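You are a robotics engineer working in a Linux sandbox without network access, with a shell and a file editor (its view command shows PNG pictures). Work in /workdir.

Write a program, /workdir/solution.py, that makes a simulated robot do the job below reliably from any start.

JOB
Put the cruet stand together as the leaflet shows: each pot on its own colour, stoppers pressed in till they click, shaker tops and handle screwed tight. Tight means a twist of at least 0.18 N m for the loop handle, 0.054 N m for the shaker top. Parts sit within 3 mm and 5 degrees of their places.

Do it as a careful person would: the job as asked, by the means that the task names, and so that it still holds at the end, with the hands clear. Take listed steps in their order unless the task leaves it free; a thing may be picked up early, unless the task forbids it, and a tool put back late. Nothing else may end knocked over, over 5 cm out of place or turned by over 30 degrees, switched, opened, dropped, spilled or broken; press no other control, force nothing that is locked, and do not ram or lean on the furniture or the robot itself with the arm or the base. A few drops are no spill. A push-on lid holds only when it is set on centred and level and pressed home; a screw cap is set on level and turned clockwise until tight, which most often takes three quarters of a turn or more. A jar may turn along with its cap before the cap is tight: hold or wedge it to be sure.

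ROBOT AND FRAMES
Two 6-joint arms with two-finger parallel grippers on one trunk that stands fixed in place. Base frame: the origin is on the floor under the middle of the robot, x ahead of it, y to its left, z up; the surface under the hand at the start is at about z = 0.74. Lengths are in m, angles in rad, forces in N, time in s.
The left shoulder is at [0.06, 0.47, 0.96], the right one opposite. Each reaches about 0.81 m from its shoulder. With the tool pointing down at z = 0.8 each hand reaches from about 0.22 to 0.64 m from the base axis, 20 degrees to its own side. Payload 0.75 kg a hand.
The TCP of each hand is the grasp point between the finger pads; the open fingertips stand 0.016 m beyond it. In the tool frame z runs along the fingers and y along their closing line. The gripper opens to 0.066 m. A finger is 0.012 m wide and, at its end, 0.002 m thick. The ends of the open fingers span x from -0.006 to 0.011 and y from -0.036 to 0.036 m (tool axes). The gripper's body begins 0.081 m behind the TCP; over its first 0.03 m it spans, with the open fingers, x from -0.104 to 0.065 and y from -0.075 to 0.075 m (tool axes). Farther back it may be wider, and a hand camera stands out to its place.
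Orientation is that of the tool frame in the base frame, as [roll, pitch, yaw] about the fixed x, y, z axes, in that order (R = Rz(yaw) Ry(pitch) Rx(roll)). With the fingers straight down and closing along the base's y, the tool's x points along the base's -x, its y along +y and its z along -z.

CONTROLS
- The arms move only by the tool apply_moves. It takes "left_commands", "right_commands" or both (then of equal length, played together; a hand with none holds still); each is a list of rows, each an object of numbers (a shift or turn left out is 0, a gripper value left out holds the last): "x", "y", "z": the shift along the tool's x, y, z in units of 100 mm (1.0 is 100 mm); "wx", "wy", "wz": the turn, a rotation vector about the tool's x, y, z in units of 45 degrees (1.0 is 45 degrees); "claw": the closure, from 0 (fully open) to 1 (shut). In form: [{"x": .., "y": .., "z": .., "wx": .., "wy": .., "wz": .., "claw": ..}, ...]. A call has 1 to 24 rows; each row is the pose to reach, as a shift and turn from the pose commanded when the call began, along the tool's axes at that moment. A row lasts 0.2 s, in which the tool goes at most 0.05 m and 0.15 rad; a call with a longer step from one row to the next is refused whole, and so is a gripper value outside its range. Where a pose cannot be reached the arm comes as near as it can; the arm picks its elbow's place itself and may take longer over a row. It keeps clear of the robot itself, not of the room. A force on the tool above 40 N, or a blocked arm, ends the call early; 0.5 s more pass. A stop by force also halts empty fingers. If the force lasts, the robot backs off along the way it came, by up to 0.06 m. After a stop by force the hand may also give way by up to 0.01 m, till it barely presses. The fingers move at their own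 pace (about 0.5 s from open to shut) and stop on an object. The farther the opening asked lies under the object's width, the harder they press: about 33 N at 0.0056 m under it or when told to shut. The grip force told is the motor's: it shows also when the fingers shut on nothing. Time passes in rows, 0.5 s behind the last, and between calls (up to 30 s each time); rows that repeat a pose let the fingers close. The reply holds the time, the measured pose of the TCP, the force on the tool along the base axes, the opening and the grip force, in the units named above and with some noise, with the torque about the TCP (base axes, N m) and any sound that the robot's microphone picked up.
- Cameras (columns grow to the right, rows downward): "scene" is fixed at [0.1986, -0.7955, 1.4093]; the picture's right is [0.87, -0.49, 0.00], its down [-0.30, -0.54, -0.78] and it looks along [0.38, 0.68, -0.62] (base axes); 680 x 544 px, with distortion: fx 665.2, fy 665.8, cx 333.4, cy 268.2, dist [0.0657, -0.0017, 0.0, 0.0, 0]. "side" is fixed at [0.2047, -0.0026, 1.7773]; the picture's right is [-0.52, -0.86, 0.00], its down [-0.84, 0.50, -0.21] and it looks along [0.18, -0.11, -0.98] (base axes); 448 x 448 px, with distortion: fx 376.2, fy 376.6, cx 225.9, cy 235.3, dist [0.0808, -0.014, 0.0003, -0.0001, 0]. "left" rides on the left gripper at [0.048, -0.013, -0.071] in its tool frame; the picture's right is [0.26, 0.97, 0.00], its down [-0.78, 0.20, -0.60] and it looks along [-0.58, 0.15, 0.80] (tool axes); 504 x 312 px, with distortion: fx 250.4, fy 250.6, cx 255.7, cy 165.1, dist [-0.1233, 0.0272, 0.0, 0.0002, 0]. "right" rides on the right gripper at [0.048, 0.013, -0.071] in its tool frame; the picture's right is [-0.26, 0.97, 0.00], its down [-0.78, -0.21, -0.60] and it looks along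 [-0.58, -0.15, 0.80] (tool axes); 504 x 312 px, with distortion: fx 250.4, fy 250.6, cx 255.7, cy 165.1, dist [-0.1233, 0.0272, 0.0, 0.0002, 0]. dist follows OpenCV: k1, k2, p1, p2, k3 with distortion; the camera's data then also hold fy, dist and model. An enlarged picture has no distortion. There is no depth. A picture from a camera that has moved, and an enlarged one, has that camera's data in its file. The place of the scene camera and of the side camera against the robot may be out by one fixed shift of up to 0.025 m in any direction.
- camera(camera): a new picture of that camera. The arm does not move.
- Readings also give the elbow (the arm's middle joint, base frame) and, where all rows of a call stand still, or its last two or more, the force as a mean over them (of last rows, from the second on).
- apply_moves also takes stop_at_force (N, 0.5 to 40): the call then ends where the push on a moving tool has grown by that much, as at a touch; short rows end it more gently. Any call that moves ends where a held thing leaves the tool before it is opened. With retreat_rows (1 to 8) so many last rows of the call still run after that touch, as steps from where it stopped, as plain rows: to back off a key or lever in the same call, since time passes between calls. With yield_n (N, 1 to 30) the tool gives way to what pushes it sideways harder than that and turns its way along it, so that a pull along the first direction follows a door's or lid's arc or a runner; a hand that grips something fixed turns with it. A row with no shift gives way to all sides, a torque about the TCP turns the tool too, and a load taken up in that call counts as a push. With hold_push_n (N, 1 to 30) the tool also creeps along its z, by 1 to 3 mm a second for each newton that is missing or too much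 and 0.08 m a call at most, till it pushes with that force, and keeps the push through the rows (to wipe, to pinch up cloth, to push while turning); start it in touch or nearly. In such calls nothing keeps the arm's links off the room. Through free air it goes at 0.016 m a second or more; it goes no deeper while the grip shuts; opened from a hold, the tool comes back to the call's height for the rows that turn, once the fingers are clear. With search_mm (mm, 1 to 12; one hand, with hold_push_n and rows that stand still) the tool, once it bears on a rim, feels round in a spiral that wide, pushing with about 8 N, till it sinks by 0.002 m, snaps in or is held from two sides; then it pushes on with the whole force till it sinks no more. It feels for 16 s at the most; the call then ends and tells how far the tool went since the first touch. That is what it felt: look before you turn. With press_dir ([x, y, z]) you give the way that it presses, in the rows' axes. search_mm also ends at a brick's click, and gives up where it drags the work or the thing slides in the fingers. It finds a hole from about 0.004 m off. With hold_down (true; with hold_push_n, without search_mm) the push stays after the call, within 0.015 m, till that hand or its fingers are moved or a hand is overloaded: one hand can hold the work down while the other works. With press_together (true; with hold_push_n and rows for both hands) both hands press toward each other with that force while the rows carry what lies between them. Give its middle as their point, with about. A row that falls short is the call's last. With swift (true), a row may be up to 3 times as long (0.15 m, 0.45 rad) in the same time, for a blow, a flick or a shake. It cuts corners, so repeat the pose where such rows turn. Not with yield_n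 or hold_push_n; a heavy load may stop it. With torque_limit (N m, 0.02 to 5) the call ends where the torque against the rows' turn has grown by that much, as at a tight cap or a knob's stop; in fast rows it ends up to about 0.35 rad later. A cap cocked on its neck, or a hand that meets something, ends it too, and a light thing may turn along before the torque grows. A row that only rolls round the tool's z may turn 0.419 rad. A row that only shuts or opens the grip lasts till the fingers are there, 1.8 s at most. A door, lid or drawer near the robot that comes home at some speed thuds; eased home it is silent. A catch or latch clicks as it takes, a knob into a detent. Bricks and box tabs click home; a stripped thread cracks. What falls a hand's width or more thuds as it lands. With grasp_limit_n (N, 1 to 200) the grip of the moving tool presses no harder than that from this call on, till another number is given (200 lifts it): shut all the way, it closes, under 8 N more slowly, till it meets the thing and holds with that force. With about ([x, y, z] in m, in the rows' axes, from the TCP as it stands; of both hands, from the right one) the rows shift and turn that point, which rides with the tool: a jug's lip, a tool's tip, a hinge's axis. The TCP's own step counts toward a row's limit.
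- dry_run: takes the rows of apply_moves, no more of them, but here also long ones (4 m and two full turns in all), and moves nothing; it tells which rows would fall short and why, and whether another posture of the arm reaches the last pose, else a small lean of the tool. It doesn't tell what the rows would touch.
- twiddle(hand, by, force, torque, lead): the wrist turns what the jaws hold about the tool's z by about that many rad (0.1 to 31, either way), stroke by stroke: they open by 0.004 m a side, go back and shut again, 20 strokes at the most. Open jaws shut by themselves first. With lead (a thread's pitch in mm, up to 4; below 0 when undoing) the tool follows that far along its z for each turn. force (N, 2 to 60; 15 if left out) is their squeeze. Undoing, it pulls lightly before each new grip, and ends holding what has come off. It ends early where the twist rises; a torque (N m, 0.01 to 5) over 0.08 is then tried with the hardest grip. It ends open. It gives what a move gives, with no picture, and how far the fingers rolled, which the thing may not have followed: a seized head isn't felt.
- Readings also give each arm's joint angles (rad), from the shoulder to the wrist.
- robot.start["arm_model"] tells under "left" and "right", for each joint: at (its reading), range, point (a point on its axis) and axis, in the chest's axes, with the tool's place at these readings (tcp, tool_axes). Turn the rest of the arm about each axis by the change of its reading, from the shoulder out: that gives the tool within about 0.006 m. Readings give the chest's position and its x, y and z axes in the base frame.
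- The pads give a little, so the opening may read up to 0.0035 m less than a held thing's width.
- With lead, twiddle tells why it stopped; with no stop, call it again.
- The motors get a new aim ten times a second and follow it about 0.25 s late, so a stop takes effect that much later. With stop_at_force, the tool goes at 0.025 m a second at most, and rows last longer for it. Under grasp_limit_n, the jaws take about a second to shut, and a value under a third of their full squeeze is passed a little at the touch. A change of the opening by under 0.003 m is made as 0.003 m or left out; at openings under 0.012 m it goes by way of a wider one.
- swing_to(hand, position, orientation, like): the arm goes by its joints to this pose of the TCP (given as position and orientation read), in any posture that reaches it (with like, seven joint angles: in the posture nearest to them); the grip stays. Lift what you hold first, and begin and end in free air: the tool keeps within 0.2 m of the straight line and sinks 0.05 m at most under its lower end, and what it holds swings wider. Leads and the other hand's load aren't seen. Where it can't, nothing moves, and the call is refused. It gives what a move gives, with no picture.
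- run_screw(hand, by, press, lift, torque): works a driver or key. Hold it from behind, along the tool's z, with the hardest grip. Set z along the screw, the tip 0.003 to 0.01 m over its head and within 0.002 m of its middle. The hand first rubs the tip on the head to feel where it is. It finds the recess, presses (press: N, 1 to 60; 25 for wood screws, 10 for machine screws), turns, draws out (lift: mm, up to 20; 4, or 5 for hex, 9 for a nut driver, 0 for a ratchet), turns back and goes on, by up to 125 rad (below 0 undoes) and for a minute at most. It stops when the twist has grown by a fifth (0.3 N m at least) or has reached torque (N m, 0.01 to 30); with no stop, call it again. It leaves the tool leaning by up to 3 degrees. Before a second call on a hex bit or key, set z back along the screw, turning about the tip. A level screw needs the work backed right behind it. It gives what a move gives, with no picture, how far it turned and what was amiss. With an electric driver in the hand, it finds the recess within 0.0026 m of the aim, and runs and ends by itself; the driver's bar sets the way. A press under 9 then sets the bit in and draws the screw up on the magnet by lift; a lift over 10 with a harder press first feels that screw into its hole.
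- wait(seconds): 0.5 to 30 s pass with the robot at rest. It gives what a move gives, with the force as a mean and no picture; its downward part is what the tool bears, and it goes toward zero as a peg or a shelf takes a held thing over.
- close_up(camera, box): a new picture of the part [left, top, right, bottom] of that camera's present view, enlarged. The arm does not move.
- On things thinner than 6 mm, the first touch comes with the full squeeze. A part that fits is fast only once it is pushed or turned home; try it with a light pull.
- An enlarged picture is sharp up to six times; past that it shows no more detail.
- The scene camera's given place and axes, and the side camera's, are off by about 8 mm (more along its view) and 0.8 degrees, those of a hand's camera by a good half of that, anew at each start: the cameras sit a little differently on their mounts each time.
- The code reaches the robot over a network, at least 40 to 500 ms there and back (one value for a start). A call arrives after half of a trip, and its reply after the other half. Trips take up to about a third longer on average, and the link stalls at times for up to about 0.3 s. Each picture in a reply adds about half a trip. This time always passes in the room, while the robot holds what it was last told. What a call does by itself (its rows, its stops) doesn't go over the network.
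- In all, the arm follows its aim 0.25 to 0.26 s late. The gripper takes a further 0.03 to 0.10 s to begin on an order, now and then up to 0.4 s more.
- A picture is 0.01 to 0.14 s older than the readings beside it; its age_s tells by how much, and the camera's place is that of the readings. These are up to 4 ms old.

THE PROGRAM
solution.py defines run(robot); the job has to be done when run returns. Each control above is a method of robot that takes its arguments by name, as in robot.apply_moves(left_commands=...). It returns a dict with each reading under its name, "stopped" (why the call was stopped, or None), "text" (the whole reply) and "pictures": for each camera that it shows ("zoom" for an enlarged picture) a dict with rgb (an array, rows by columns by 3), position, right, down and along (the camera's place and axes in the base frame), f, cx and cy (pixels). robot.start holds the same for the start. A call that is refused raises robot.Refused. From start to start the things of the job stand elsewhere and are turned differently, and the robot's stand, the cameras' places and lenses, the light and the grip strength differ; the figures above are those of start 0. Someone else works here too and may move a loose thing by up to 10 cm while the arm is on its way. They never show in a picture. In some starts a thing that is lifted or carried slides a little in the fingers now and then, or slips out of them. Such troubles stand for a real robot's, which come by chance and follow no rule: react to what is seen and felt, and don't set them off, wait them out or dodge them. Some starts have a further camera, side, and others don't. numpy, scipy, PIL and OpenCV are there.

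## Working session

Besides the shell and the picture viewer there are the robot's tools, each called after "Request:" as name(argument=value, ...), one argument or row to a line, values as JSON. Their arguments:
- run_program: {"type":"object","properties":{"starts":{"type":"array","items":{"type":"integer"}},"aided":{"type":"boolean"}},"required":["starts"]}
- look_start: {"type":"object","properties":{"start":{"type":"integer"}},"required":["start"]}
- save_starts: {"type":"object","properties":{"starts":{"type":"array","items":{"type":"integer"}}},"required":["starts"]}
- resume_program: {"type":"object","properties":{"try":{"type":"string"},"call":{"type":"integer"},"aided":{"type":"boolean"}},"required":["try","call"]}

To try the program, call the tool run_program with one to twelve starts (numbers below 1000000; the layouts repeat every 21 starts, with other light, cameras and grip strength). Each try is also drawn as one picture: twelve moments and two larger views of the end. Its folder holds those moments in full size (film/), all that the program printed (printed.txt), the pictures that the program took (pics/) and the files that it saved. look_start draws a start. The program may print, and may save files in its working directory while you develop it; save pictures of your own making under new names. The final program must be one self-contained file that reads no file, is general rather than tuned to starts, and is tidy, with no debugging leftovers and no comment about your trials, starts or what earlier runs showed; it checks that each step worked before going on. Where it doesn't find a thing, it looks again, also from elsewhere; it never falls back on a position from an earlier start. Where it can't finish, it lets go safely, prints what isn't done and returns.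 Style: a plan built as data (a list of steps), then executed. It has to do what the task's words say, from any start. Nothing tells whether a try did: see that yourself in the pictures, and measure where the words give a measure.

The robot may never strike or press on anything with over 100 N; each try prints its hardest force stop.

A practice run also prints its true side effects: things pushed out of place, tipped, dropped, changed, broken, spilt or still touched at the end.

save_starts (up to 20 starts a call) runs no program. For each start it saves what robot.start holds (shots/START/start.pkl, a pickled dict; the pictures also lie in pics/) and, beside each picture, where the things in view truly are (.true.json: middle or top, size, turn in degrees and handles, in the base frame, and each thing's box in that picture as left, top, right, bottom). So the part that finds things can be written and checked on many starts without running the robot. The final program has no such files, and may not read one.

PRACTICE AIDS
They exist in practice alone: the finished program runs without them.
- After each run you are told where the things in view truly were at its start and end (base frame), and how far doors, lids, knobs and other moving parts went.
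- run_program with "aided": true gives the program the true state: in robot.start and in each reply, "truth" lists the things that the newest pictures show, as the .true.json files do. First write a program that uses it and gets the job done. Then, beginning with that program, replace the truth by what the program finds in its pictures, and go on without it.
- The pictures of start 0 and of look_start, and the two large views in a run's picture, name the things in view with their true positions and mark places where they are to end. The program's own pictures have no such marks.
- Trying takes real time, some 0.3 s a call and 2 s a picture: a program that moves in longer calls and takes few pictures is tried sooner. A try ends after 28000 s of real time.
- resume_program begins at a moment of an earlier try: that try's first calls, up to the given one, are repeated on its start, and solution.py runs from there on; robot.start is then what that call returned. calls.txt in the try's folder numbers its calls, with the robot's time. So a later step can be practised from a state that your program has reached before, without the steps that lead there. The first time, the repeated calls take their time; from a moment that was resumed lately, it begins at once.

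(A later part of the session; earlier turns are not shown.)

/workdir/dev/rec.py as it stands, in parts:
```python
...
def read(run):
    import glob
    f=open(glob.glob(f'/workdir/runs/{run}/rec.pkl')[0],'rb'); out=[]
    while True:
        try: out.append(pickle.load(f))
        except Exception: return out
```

View /workdir/tmp/m.png

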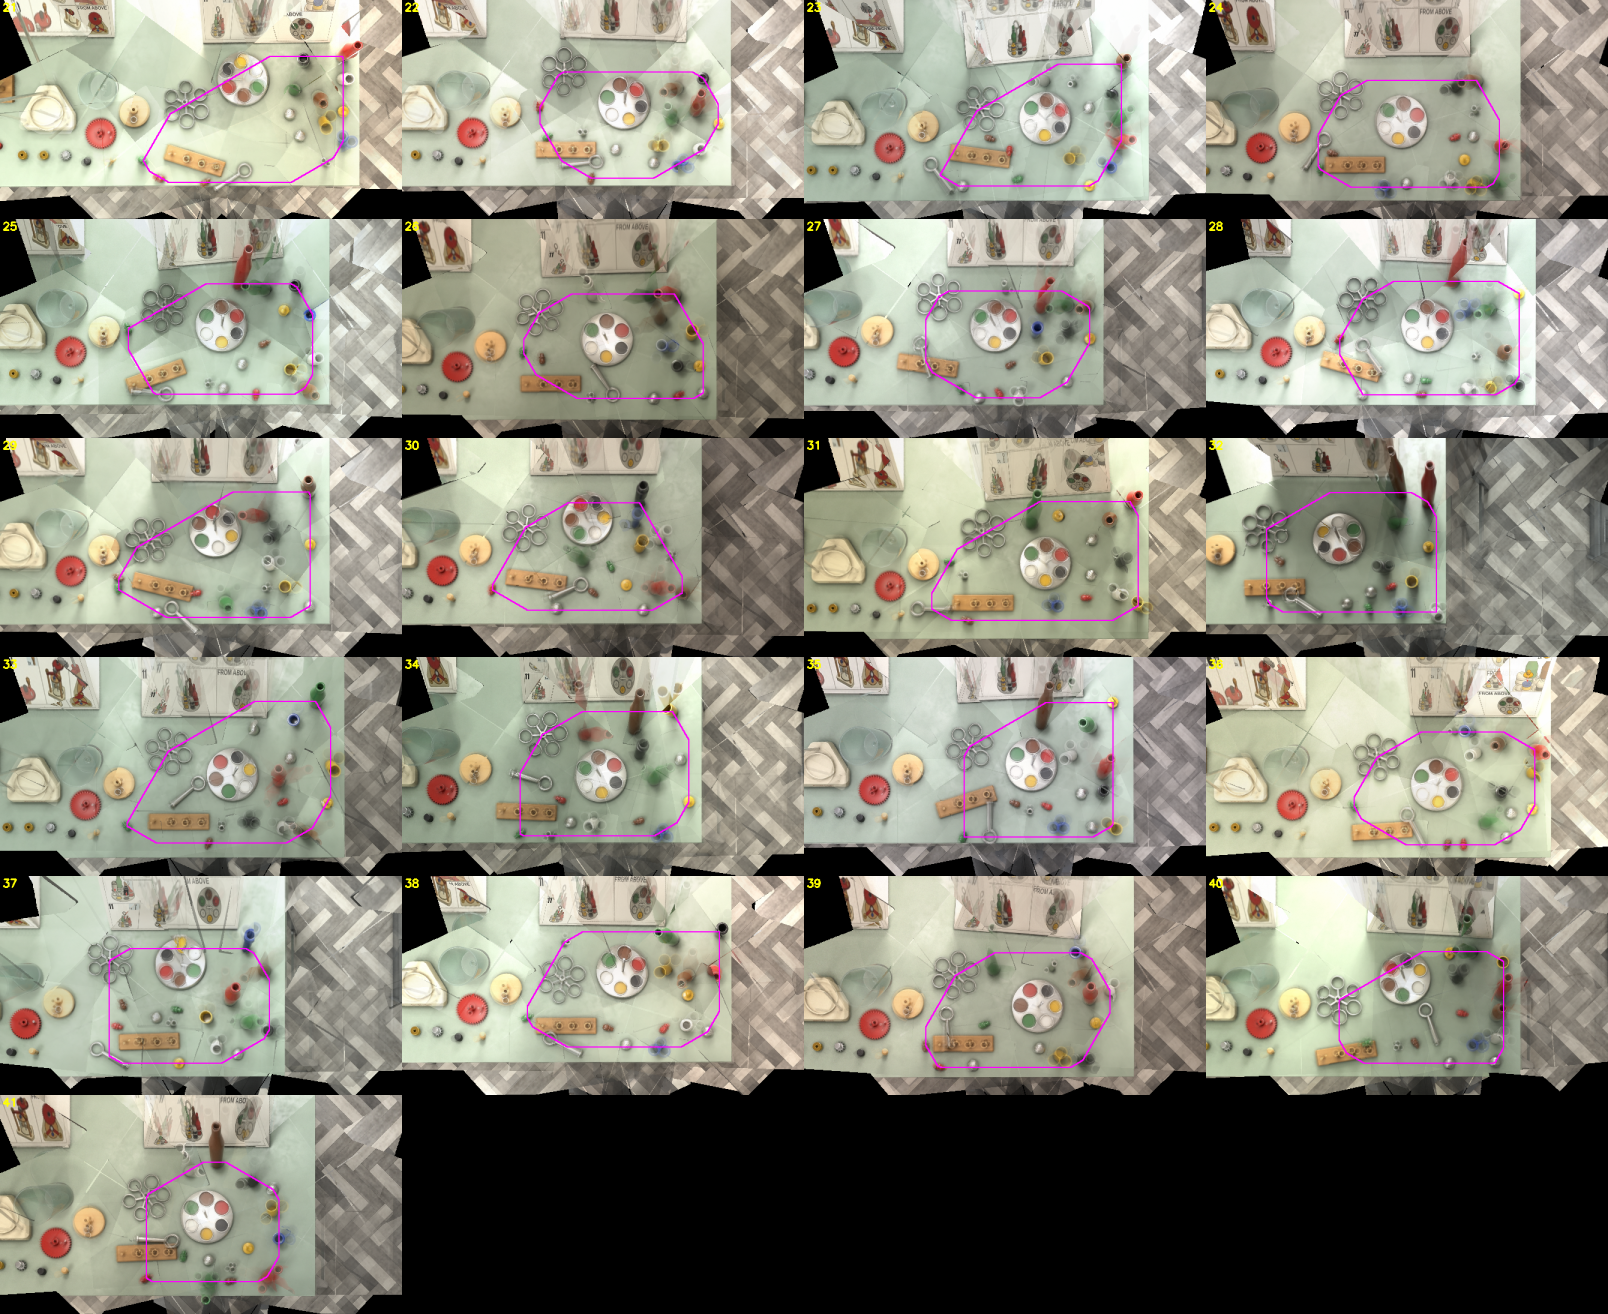

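```bash
cd /workdir && grep -h -o "heard[^']*" runs/01[4-9]*/log.txt runs/02*/log.txt | sort | uniq -c; python3 - <<'E'
import sys; sys.path[:0]=['/workdir/dev']
import rec,glob,collections,re
c=collections.Counter()
for d in sorted(glob.glob('/workdir/runs/01[2-9]*')+glob.glob('/workdir/runs/02*')):
    try: L=rec.read(d.split('/')[-1])
    except Exception as e: continue
    for n,k,r in L:
        if r.get('stopped'): c['STOP '+re.sub(r'[0-9.]+','#',r['stopped'])]+=1
        if 'refused' in r: c['REF '+r['refused'][:150]]+=1
        for x in r.get('text','').split('\n'):
            if not x.startswith(('left','right','chest','clock','stopped')): c[re.sub(r'[0-9.]+','#',x)[:150]]+=1
        for key in r: c['key '+key]+=0
for k,v in c.items(): print(v,k)
E
```

```text
      1 heard: snap
0 key stopped
0 key text
0 key clock
0 key left_position
0 key left_orientation
0 key left_force
0 key left_torque
0 key left_finger_gap
0 key left_finger_force
0 key left_joint angles
0 key left_elbow
0 key right_position
0 key right_orientation
0 key right_force
0 key right_torque
0 key right_finger_gap
0 key right_finger_force
0 key right_joint angles
0 key right_elbow
0 key chest position
0 key chest axes
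0 key truth
0 key pictures
0 key arm_model
0 key left joints allow a turn about the tool's z of
0 key left_mean force
0 key right_mean force
0 key right joints allow a turn about the tool's z of
287 # times; it has an f, cx and cy of its own
0 key 1.34 times; it has an f, cx and cy of its own
0 key 1.49 times; it has an f, cx and cy of its own
0 key 1.84 times; it has an f, cx and cy of its own
0 key 1.91 times; it has an f, cx and cy of its own
0 key 1.73 times; it has an f, cx and cy of its own
0 key 2.10 times; it has an f, cx and cy of its own
0 key 1.43 times; it has an f, cx and cy of its own
0 key 1.69 times; it has an f, cx and cy of its own
0 key 2.12 times; it has an f, cx and cy of its own
0 key 2.11 times; it has an f, cx and cy of its own
0 key 1.95 times; it has an f, cx and cy of its own
0 key 1.88 times; it has an f, cx and cy of its own
99 taken
0 key taken
0 key 1.50 times; it has an f, cx and cy of its own
998 
1 STOP stopped in row # (right hand): the force on the tool passed its limit at # N (the readings are from after the stop); the commanded pose is now the measured one
71 stops so far: #, the hardest at # N
0 key stops so far
0 key stopped in row 2 (right hand)
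0 key 1.03 times; it has an f, cx and cy of its own
5 STOP stopped in row # (right hand): the arm was blocked; the commanded pose is now the measured one
0 key stopped in row 1 (right hand)
0 key 1.04 times; it has an f, cx and cy of its own
0 key 1.67 times; it has an f, cx and cy of its own
0 key 1.60 times; it has an f, cx and cy of its own
0 key 1.20 times; it has an f, cx and cy of its own
0 key 1.42 times; it has an f, cx and cy of its own
0 key 2.09 times; it has an f, cx and cy of its own
0 key 1.80 times; it has an f, cx and cy of its own
0 key 2.68 times; it has an f, cx and cy of its own
0 key 1.70 times; it has an f, cx and cy of its own
0 key 2.02 times; it has an f, cx and cy of its own
0 key 1.61 times; it has an f, cx and cy of its own
0 key 2.70 times; it has an f, cx and cy of its own
0 key 2.04 times; it has an f, cx and cy of its own
0 key 1.85 times; it has an f, cx and cy of its own
0 key 1.28 times; it has an f, cx and cy of its own
15 stops so far: #
0 key stopped in row 5 (right hand)
0 key 0.86 times; it has an f, cx and cy of its own
0 key 1.86 times; it has an f, cx and cy of its own
0 key 1.92 times; it has an f, cx and cy of its own
0 key 1.74 times; it has an f, cx and cy of its own
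0 key 1.98 times; it has an f, cx and cy of its own
0 key 1.41 times; it has an f, cx and cy of its own
0 key 2.06 times; it has an f, cx and cy of its own
0 key 1.78 times; it has an f, cx and cy of its own
0 key 2.71 times; it has an f, cx and cy of its own
0 key 1.33 times; it has an f, cx and cy of its own
0 key 1.75 times; it has an f, cx and cy of its own
0 key 2.14 times; it has an f, cx and cy of its own
0 key 1.44 times; it has an f, cx and cy of its own
0 key 1.56 times; it has an f, cx and cy of its own
0 key 3.08 times; it has an f, cx and cy of its own
0 key 2.66 times; it has an f, cx and cy of its own
0 key 1.18 times; it has an f, cx and cy of its own
0 key 2.64 times; it has an f, cx and cy of its own
0 key 1.16 times; it has an f, cx and cy of its own
0 key stopped in row 4 (right hand)
0 key 2.07 times; it has an f, cx and cy of its own
0 key 1.81 times; it has an f, cx and cy of its own
0 key 2.67 times; it has an f, cx and cy of its own
0 key 2.03 times; it has an f, cx and cy of its own
0 key 1.59 times; it has an f, cx and cy of its own
0 key 1.64 times; it has an f, cx and cy of its own
0 key 1.12 times; it has an f, cx and cy of its own
0 key 1.23 times; it has an f, cx and cy of its own
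0 key 4.06 times; it has an f, cx and cy of its own
0 key 3.29 times; it has an f, cx and cy of its own
0 key 1.35 times; it has an f, cx and cy of its own
0 key 5.37 times; it has an f, cx and cy of its own
0 key 2.65 times; it has an f, cx and cy of its own
0 key 1.96 times; it has an f, cx and cy of its own
0 key 3.07 times; it has an f, cx and cy of its own
0 key 2.63 times; it has an f, cx and cy of its own
0 key 2.81 times; it has an f, cx and cy of its own
0 key 2.52 times; it has an f, cx and cy of its own
0 key 1.17 times; it has an f, cx and cy of its own
0 key 2.73 times; it has an f, cx and cy of its own
0 key 2.28 times; it has an f, cx and cy of its own
0 key 1.63 times; it has an f, cx and cy of its own
0 key 1.10 times; it has an f, cx and cy of its own
0 key 2.39 times; it has an f, cx and cy of its own
0 key 3.11 times; it has an f, cx and cy of its own
0 key 2.95 times; it has an f, cx and cy of its own
0 key 2.41 times; it has an f, cx and cy of its own
0 key 3.82 times; it has an f, cx and cy of its own
3 heard: snap
0 key heard
0 key 5.11 times; it has an f, cx and cy of its own
0 key 2.83 times; it has an f, cx and cy of its own
0 key 2.43 times; it has an f, cx and cy of its own
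0 key 2.59 times; it has an f, cx and cy of its own
0 key 1.87 times; it has an f, cx and cy of its own
0 key 1.45 times; it has an f, cx and cy of its own
0 key 1.57 times; it has an f, cx and cy of its own
0 key 3.81 times; it has an f, cx and cy of its own
0 key 3.51 times; it has an f, cx and cy of its own
0 key 4.84 times; it has an f, cx and cy of its own
0 key 1.21 times; it has an f, cx and cy of its own
0 key 1.47 times; it has an f, cx and cy of its own
0 key 0.88 times; it has an f, cx and cy of its own
0 key 1.24 times; it has an f, cx and cy of its own
0 key 1.53 times; it has an f, cx and cy of its own
0 key 2.46 times; it has an f, cx and cy of its own
0 key 1.76 times; it has an f, cx and cy of its own
0 key 1.72 times; it has an f, cx and cy of its own
0 key 3.56 times; it has an f, cx and cy of its own
0 key 1.66 times; it has an f, cx and cy of its own
0 key 3.09 times; it has an f, cx and cy of its own
0 key 4.17 times; it has an f, cx and cy of its own
0 key 3.37 times; it has an f, cx and cy of its own
0 key 2.01 times; it has an f, cx and cy of its own
0 key 3.90 times; it has an f, cx and cy of its own
0 key 3.36 times; it has an f, cx and cy of its own
0 key 3.21 times; it has an f, cx and cy of its own
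0 key 3.00 times; it has an f, cx and cy of its own
0 key 3.95 times; it has an f, cx and cy of its own
0 key 2.72 times; it has an f, cx and cy of its own
0 key 1.48 times; it has an f, cx and cy of its own
0 key 2.00 times; it has an f, cx and cy of its own
0 key 3.13 times; it has an f, cx and cy of its own
0 key 1.79 times; it has an f, cx and cy of its own
0 key 2.08 times; it has an f, cx and cy of its own
0 key 3.05 times; it has an f, cx and cy of its own
0 key 5.07 times; it has an f, cx and cy of its own
0 key 3.60 times; it has an f, cx and cy of its own
0 key 3.14 times; it has an f, cx and cy of its own
0 key 3.63 times; it has an f, cx and cy of its own
0 key 2.76 times; it has an f, cx and cy of its own
0 key 3.70 times; it has an f, cx and cy of its own
0 key 1.71 times; it has an f, cx and cy of its own
0 key 1.13 times; it has an f, cx and cy of its own
0 key 1.25 times; it has an f, cx and cy of its own
0 key 4.08 times; it has an f, cx and cy of its own
0 key 1.51 times; it has an f, cx and cy of its own
0 key 3.12 times; it has an f, cx and cy of its own
0 key 5.16 times; it has an f, cx and cy of its own
0 key 1.19 times; it has an f, cx and cy of its own
0 key 0.89 times; it has an f, cx and cy of its own
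1 STOP stopped in row # (left hand): the force on the tool passed its limit at # N (the readings are from after the stop); the commanded pose is now the measured one
0 key stopped in row 3 (left hand)
0 key 1.00 times; it has an f, cx and cy of its own
0 key 1.31 times; it has an f, cx and cy of its own
0 key 2.15 times; it has an f, cx and cy of its own
0 key 1.77 times; it has an f, cx and cy of its own
0 key 2.21 times; it has an f, cx and cy of its own
0 key 2.20 times; it has an f, cx and cy of its own
0 key 1.54 times; it has an f, cx and cy of its own
0 key 1.68 times; it has an f, cx and cy of its own
0 key 4.16 times; it has an f, cx and cy of its own
0 key 1.52 times; it has an f, cx and cy of its own
0 key 3.87 times; it has an f, cx and cy of its own
0 key 1.27 times; it has an f, cx and cy of its own
0 key 3.47 times; it has an f, cx and cy of its own
0 key 3.02 times; it has an f, cx and cy of its own
0 key 3.98 times; it has an f, cx and cy of its own
0 key 2.44 times; it has an f, cx and cy of its own
0 key 2.86 times; it has an f, cx and cy of its own
0 key 3.30 times; it has an f, cx and cy of its own
0 key 3.18 times; it has an f, cx and cy of its own
0 key 2.17 times; it has an f, cx and cy of its own
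0 key 2.42 times; it has an f, cx and cy of its own
0 key 1.65 times; it has an f, cx and cy of its own
0 key 1.99 times; it has an f, cx and cy of its own
0 key 2.27 times; it has an f, cx and cy of its own
0 key 1.89 times; it has an f, cx and cy of its own
0 key 4.29 times; it has an f, cx and cy of its own
0 key 5.21 times; it has an f, cx and cy of its own
0 key 1.32 times; it has an f, cx and cy of its own
0 key 1.29 times; it has an f, cx and cy of its own
0 key 2.99 times; it has an f, cx and cy of its own
0 key 4.42 times; it has an f, cx and cy of its own
0 key 2.37 times; it has an f, cx and cy of its own
0 key 3.48 times; it has an f, cx and cy of its own
0 key 1.62 times; it has an f, cx and cy of its own
0 key 3.01 times; it has an f, cx and cy of its own
1 STOP stopped in row # (right hand): the held thing left the tool; the commanded pose is now the measured one
0 key stopped in row 8 (right hand)
1 STOP stopped in row # (right hand): the torque grew by the amount asked; the commanded pose is now the measured one
```

```bash
cd /workdir && ls -la src dev && wc -l src/* && cat src/a_math.py src/b_arm.py
```

```text
dev:
total 264
drwxr-xr-x 3 agent agent  4096 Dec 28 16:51 .
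drwxr-xr-x 9 agent agent  4096 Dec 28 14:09 ..
-rw-r--r-- 1 agent agent  1141 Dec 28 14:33 DIM.json
-rw-r--r-- 1 agent agent  1703 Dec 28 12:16 G.json
drwxr-xr-x 2 agent agent  4096 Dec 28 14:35 __pycache__
-rw-r--r-- 1 agent agent   880 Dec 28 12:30 arm.py
-rw-r--r-- 1 agent agent   741 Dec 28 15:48 at0.py
-rw-r--r-- 1 agent agent  1044 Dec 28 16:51 at1.py
-rw-r--r-- 1 agent agent  1977 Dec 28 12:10 base.py
-rw-r--r-- 1 agent agent 11620 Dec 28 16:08 c_shape_dims.py
-rw-r--r-- 1 agent agent  1633 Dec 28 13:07 cal1.py
-rw-r--r-- 1 agent agent  1611 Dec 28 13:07 cal2.py
-rw-r--r-- 1 agent agent   680 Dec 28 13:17 cal3.py
-rw-r--r-- 1 agent agent   768 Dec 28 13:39 calls.py
-rw-r--r-- 1 agent agent  1413 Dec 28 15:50 col.py
-rw-r--r-- 1 agent agent   584 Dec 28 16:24 cov.py
-rw-r--r-- 1 agent agent  1213 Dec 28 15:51 det0.py
-rw-r--r-- 1 agent agent  1101 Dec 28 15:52 det1.py
-rw-r--r-- 1 agent agent  2182 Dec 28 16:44 det2.py
-rw-r--r-- 1 agent agent   920 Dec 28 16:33 det3.py
-rw-r--r-- 1 agent agent  1664 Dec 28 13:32 dim.py
-rw-r--r-- 1 agent agent  2014 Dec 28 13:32 dim2.py
-rw-r--r-- 1 agent agent  1665 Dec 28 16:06 dim3.py
-rw-r--r-- 1 agent agent  1971 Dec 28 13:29 dv.py
-rw-r--r-- 1 agent agent  5660 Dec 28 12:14 eng.py
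-rw-r--r-- 1 agent agent   540 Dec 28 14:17 fing.py
-rw-r--r-- 1 agent agent  1188 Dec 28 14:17 fing2.py
-rw-r--r-- 1 agent agent  2905 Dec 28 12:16 fitgeo.py
-rw-r--r-- 1 agent agent  1320 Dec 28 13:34 fits.py
-rw-r--r-- 1 agent agent  4434 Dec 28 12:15 geo.py
-rw-r--r-- 1 agent agent  2514 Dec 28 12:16 handcal.py
-rw-r--r-- 1 agent agent  4503 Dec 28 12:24 hc2.py
-rw-r--r-- 1 agent agent  2719 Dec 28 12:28 kin.py
-rw-r--r-- 1 agent agent  1028 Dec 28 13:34 lay.py
-rw-r--r-- 1 agent agent   354 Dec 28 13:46 lay2.py
-rw-r--r-- 1 agent agent   721 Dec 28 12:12 mont.py
-rw-r--r-- 1 agent agent   782 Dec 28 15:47 mv.py
-rw-r--r-- 1 agent agent   888 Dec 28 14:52 play.py
-rw-r--r-- 1 agent agent  1375 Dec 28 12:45 rec.py
-rw-r--r-- 1 agent agent  1310 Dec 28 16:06 show.py
-rw-r--r-- 1 agent agent   731 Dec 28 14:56 st.py
-rw-r--r-- 1 agent agent   460 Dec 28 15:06 st2.py
-rw-r--r-- 1 agent agent   747 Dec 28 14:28 stiff.py
-rw-r--r-- 1 agent agent  1559 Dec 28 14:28 stiff2.py
-rw-r--r-- 1 agent agent   736 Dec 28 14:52 still.py
-rw-r--r-- 1 agent agent   477 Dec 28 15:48 sv.py
-rw-r--r-- 1 agent agent   205 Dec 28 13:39 t0.py
-rw-r--r-- 1 agent agent   472 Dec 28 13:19 t1.py
-rw-r--r-- 1 agent agent   752 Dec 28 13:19 t2.py
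-rw-r--r-- 1 agent agent   818 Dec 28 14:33 t3.py
-rw-r--r-- 1 agent agent   442 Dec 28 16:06 t4.py
-rw-r--r-- 1 agent agent  1214 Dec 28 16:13 t5.py
-rw-r--r-- 1 agent agent   962 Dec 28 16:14 t6.py
-rw-r--r-- 1 agent agent   652 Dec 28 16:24 t7.py
-rw-r--r-- 1 agent agent   160 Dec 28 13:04 v1.py
-rw-r--r-- 1 agent agent   610 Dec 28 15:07 v2.py
-rw-r--r-- 1 agent agent   788 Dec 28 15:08 v3.py
-rw-r--r-- 1 agent agent   363 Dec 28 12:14 view.py
-rw-r--r-- 1 agent agent  6634 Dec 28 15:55 xp.py
-rw-r--r-- 1 agent agent   703 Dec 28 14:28 zb.py

src:
total 112
drwxr-xr-x 3 agent agent  4096 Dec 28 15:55 .
drwxr-xr-x 9 agent agent  4096 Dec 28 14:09 ..
drwxr-xr-x 2 agent agent  4096 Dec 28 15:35 __pycache__
-rw-r--r-- 1 agent agent  4958 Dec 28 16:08 a_math.py
-rw-r--r-- 1 agent agent  7452 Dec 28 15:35 b_arm.py
-rw-r--r-- 1 agent agent 10566 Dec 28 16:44 c_shape.py
-rw-r--r-- 1 agent agent 19809 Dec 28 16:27 d_view.py
-rw-r--r-- 1 agent agent  5828 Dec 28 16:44 e_plan.py
-rw-r--r-- 1 agent agent  5822 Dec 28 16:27 f_bench.py
-rw-r--r-- 1 agent agent 13796 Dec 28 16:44 f_scout.py
-rw-r--r-- 1 agent agent 17051 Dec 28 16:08 g_hands.py
      0 src/__pycache__
    140 src/a_math.py
    160 src/b_arm.py
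    175 src/c_shape.py
    348 src/d_view.py
    128 src/e_plan.py
    119 src/f_bench.py
    239 src/f_scout.py
    329 src/g_hands.py
   1638 totalwc: src/__pycache__: Is a directory
```

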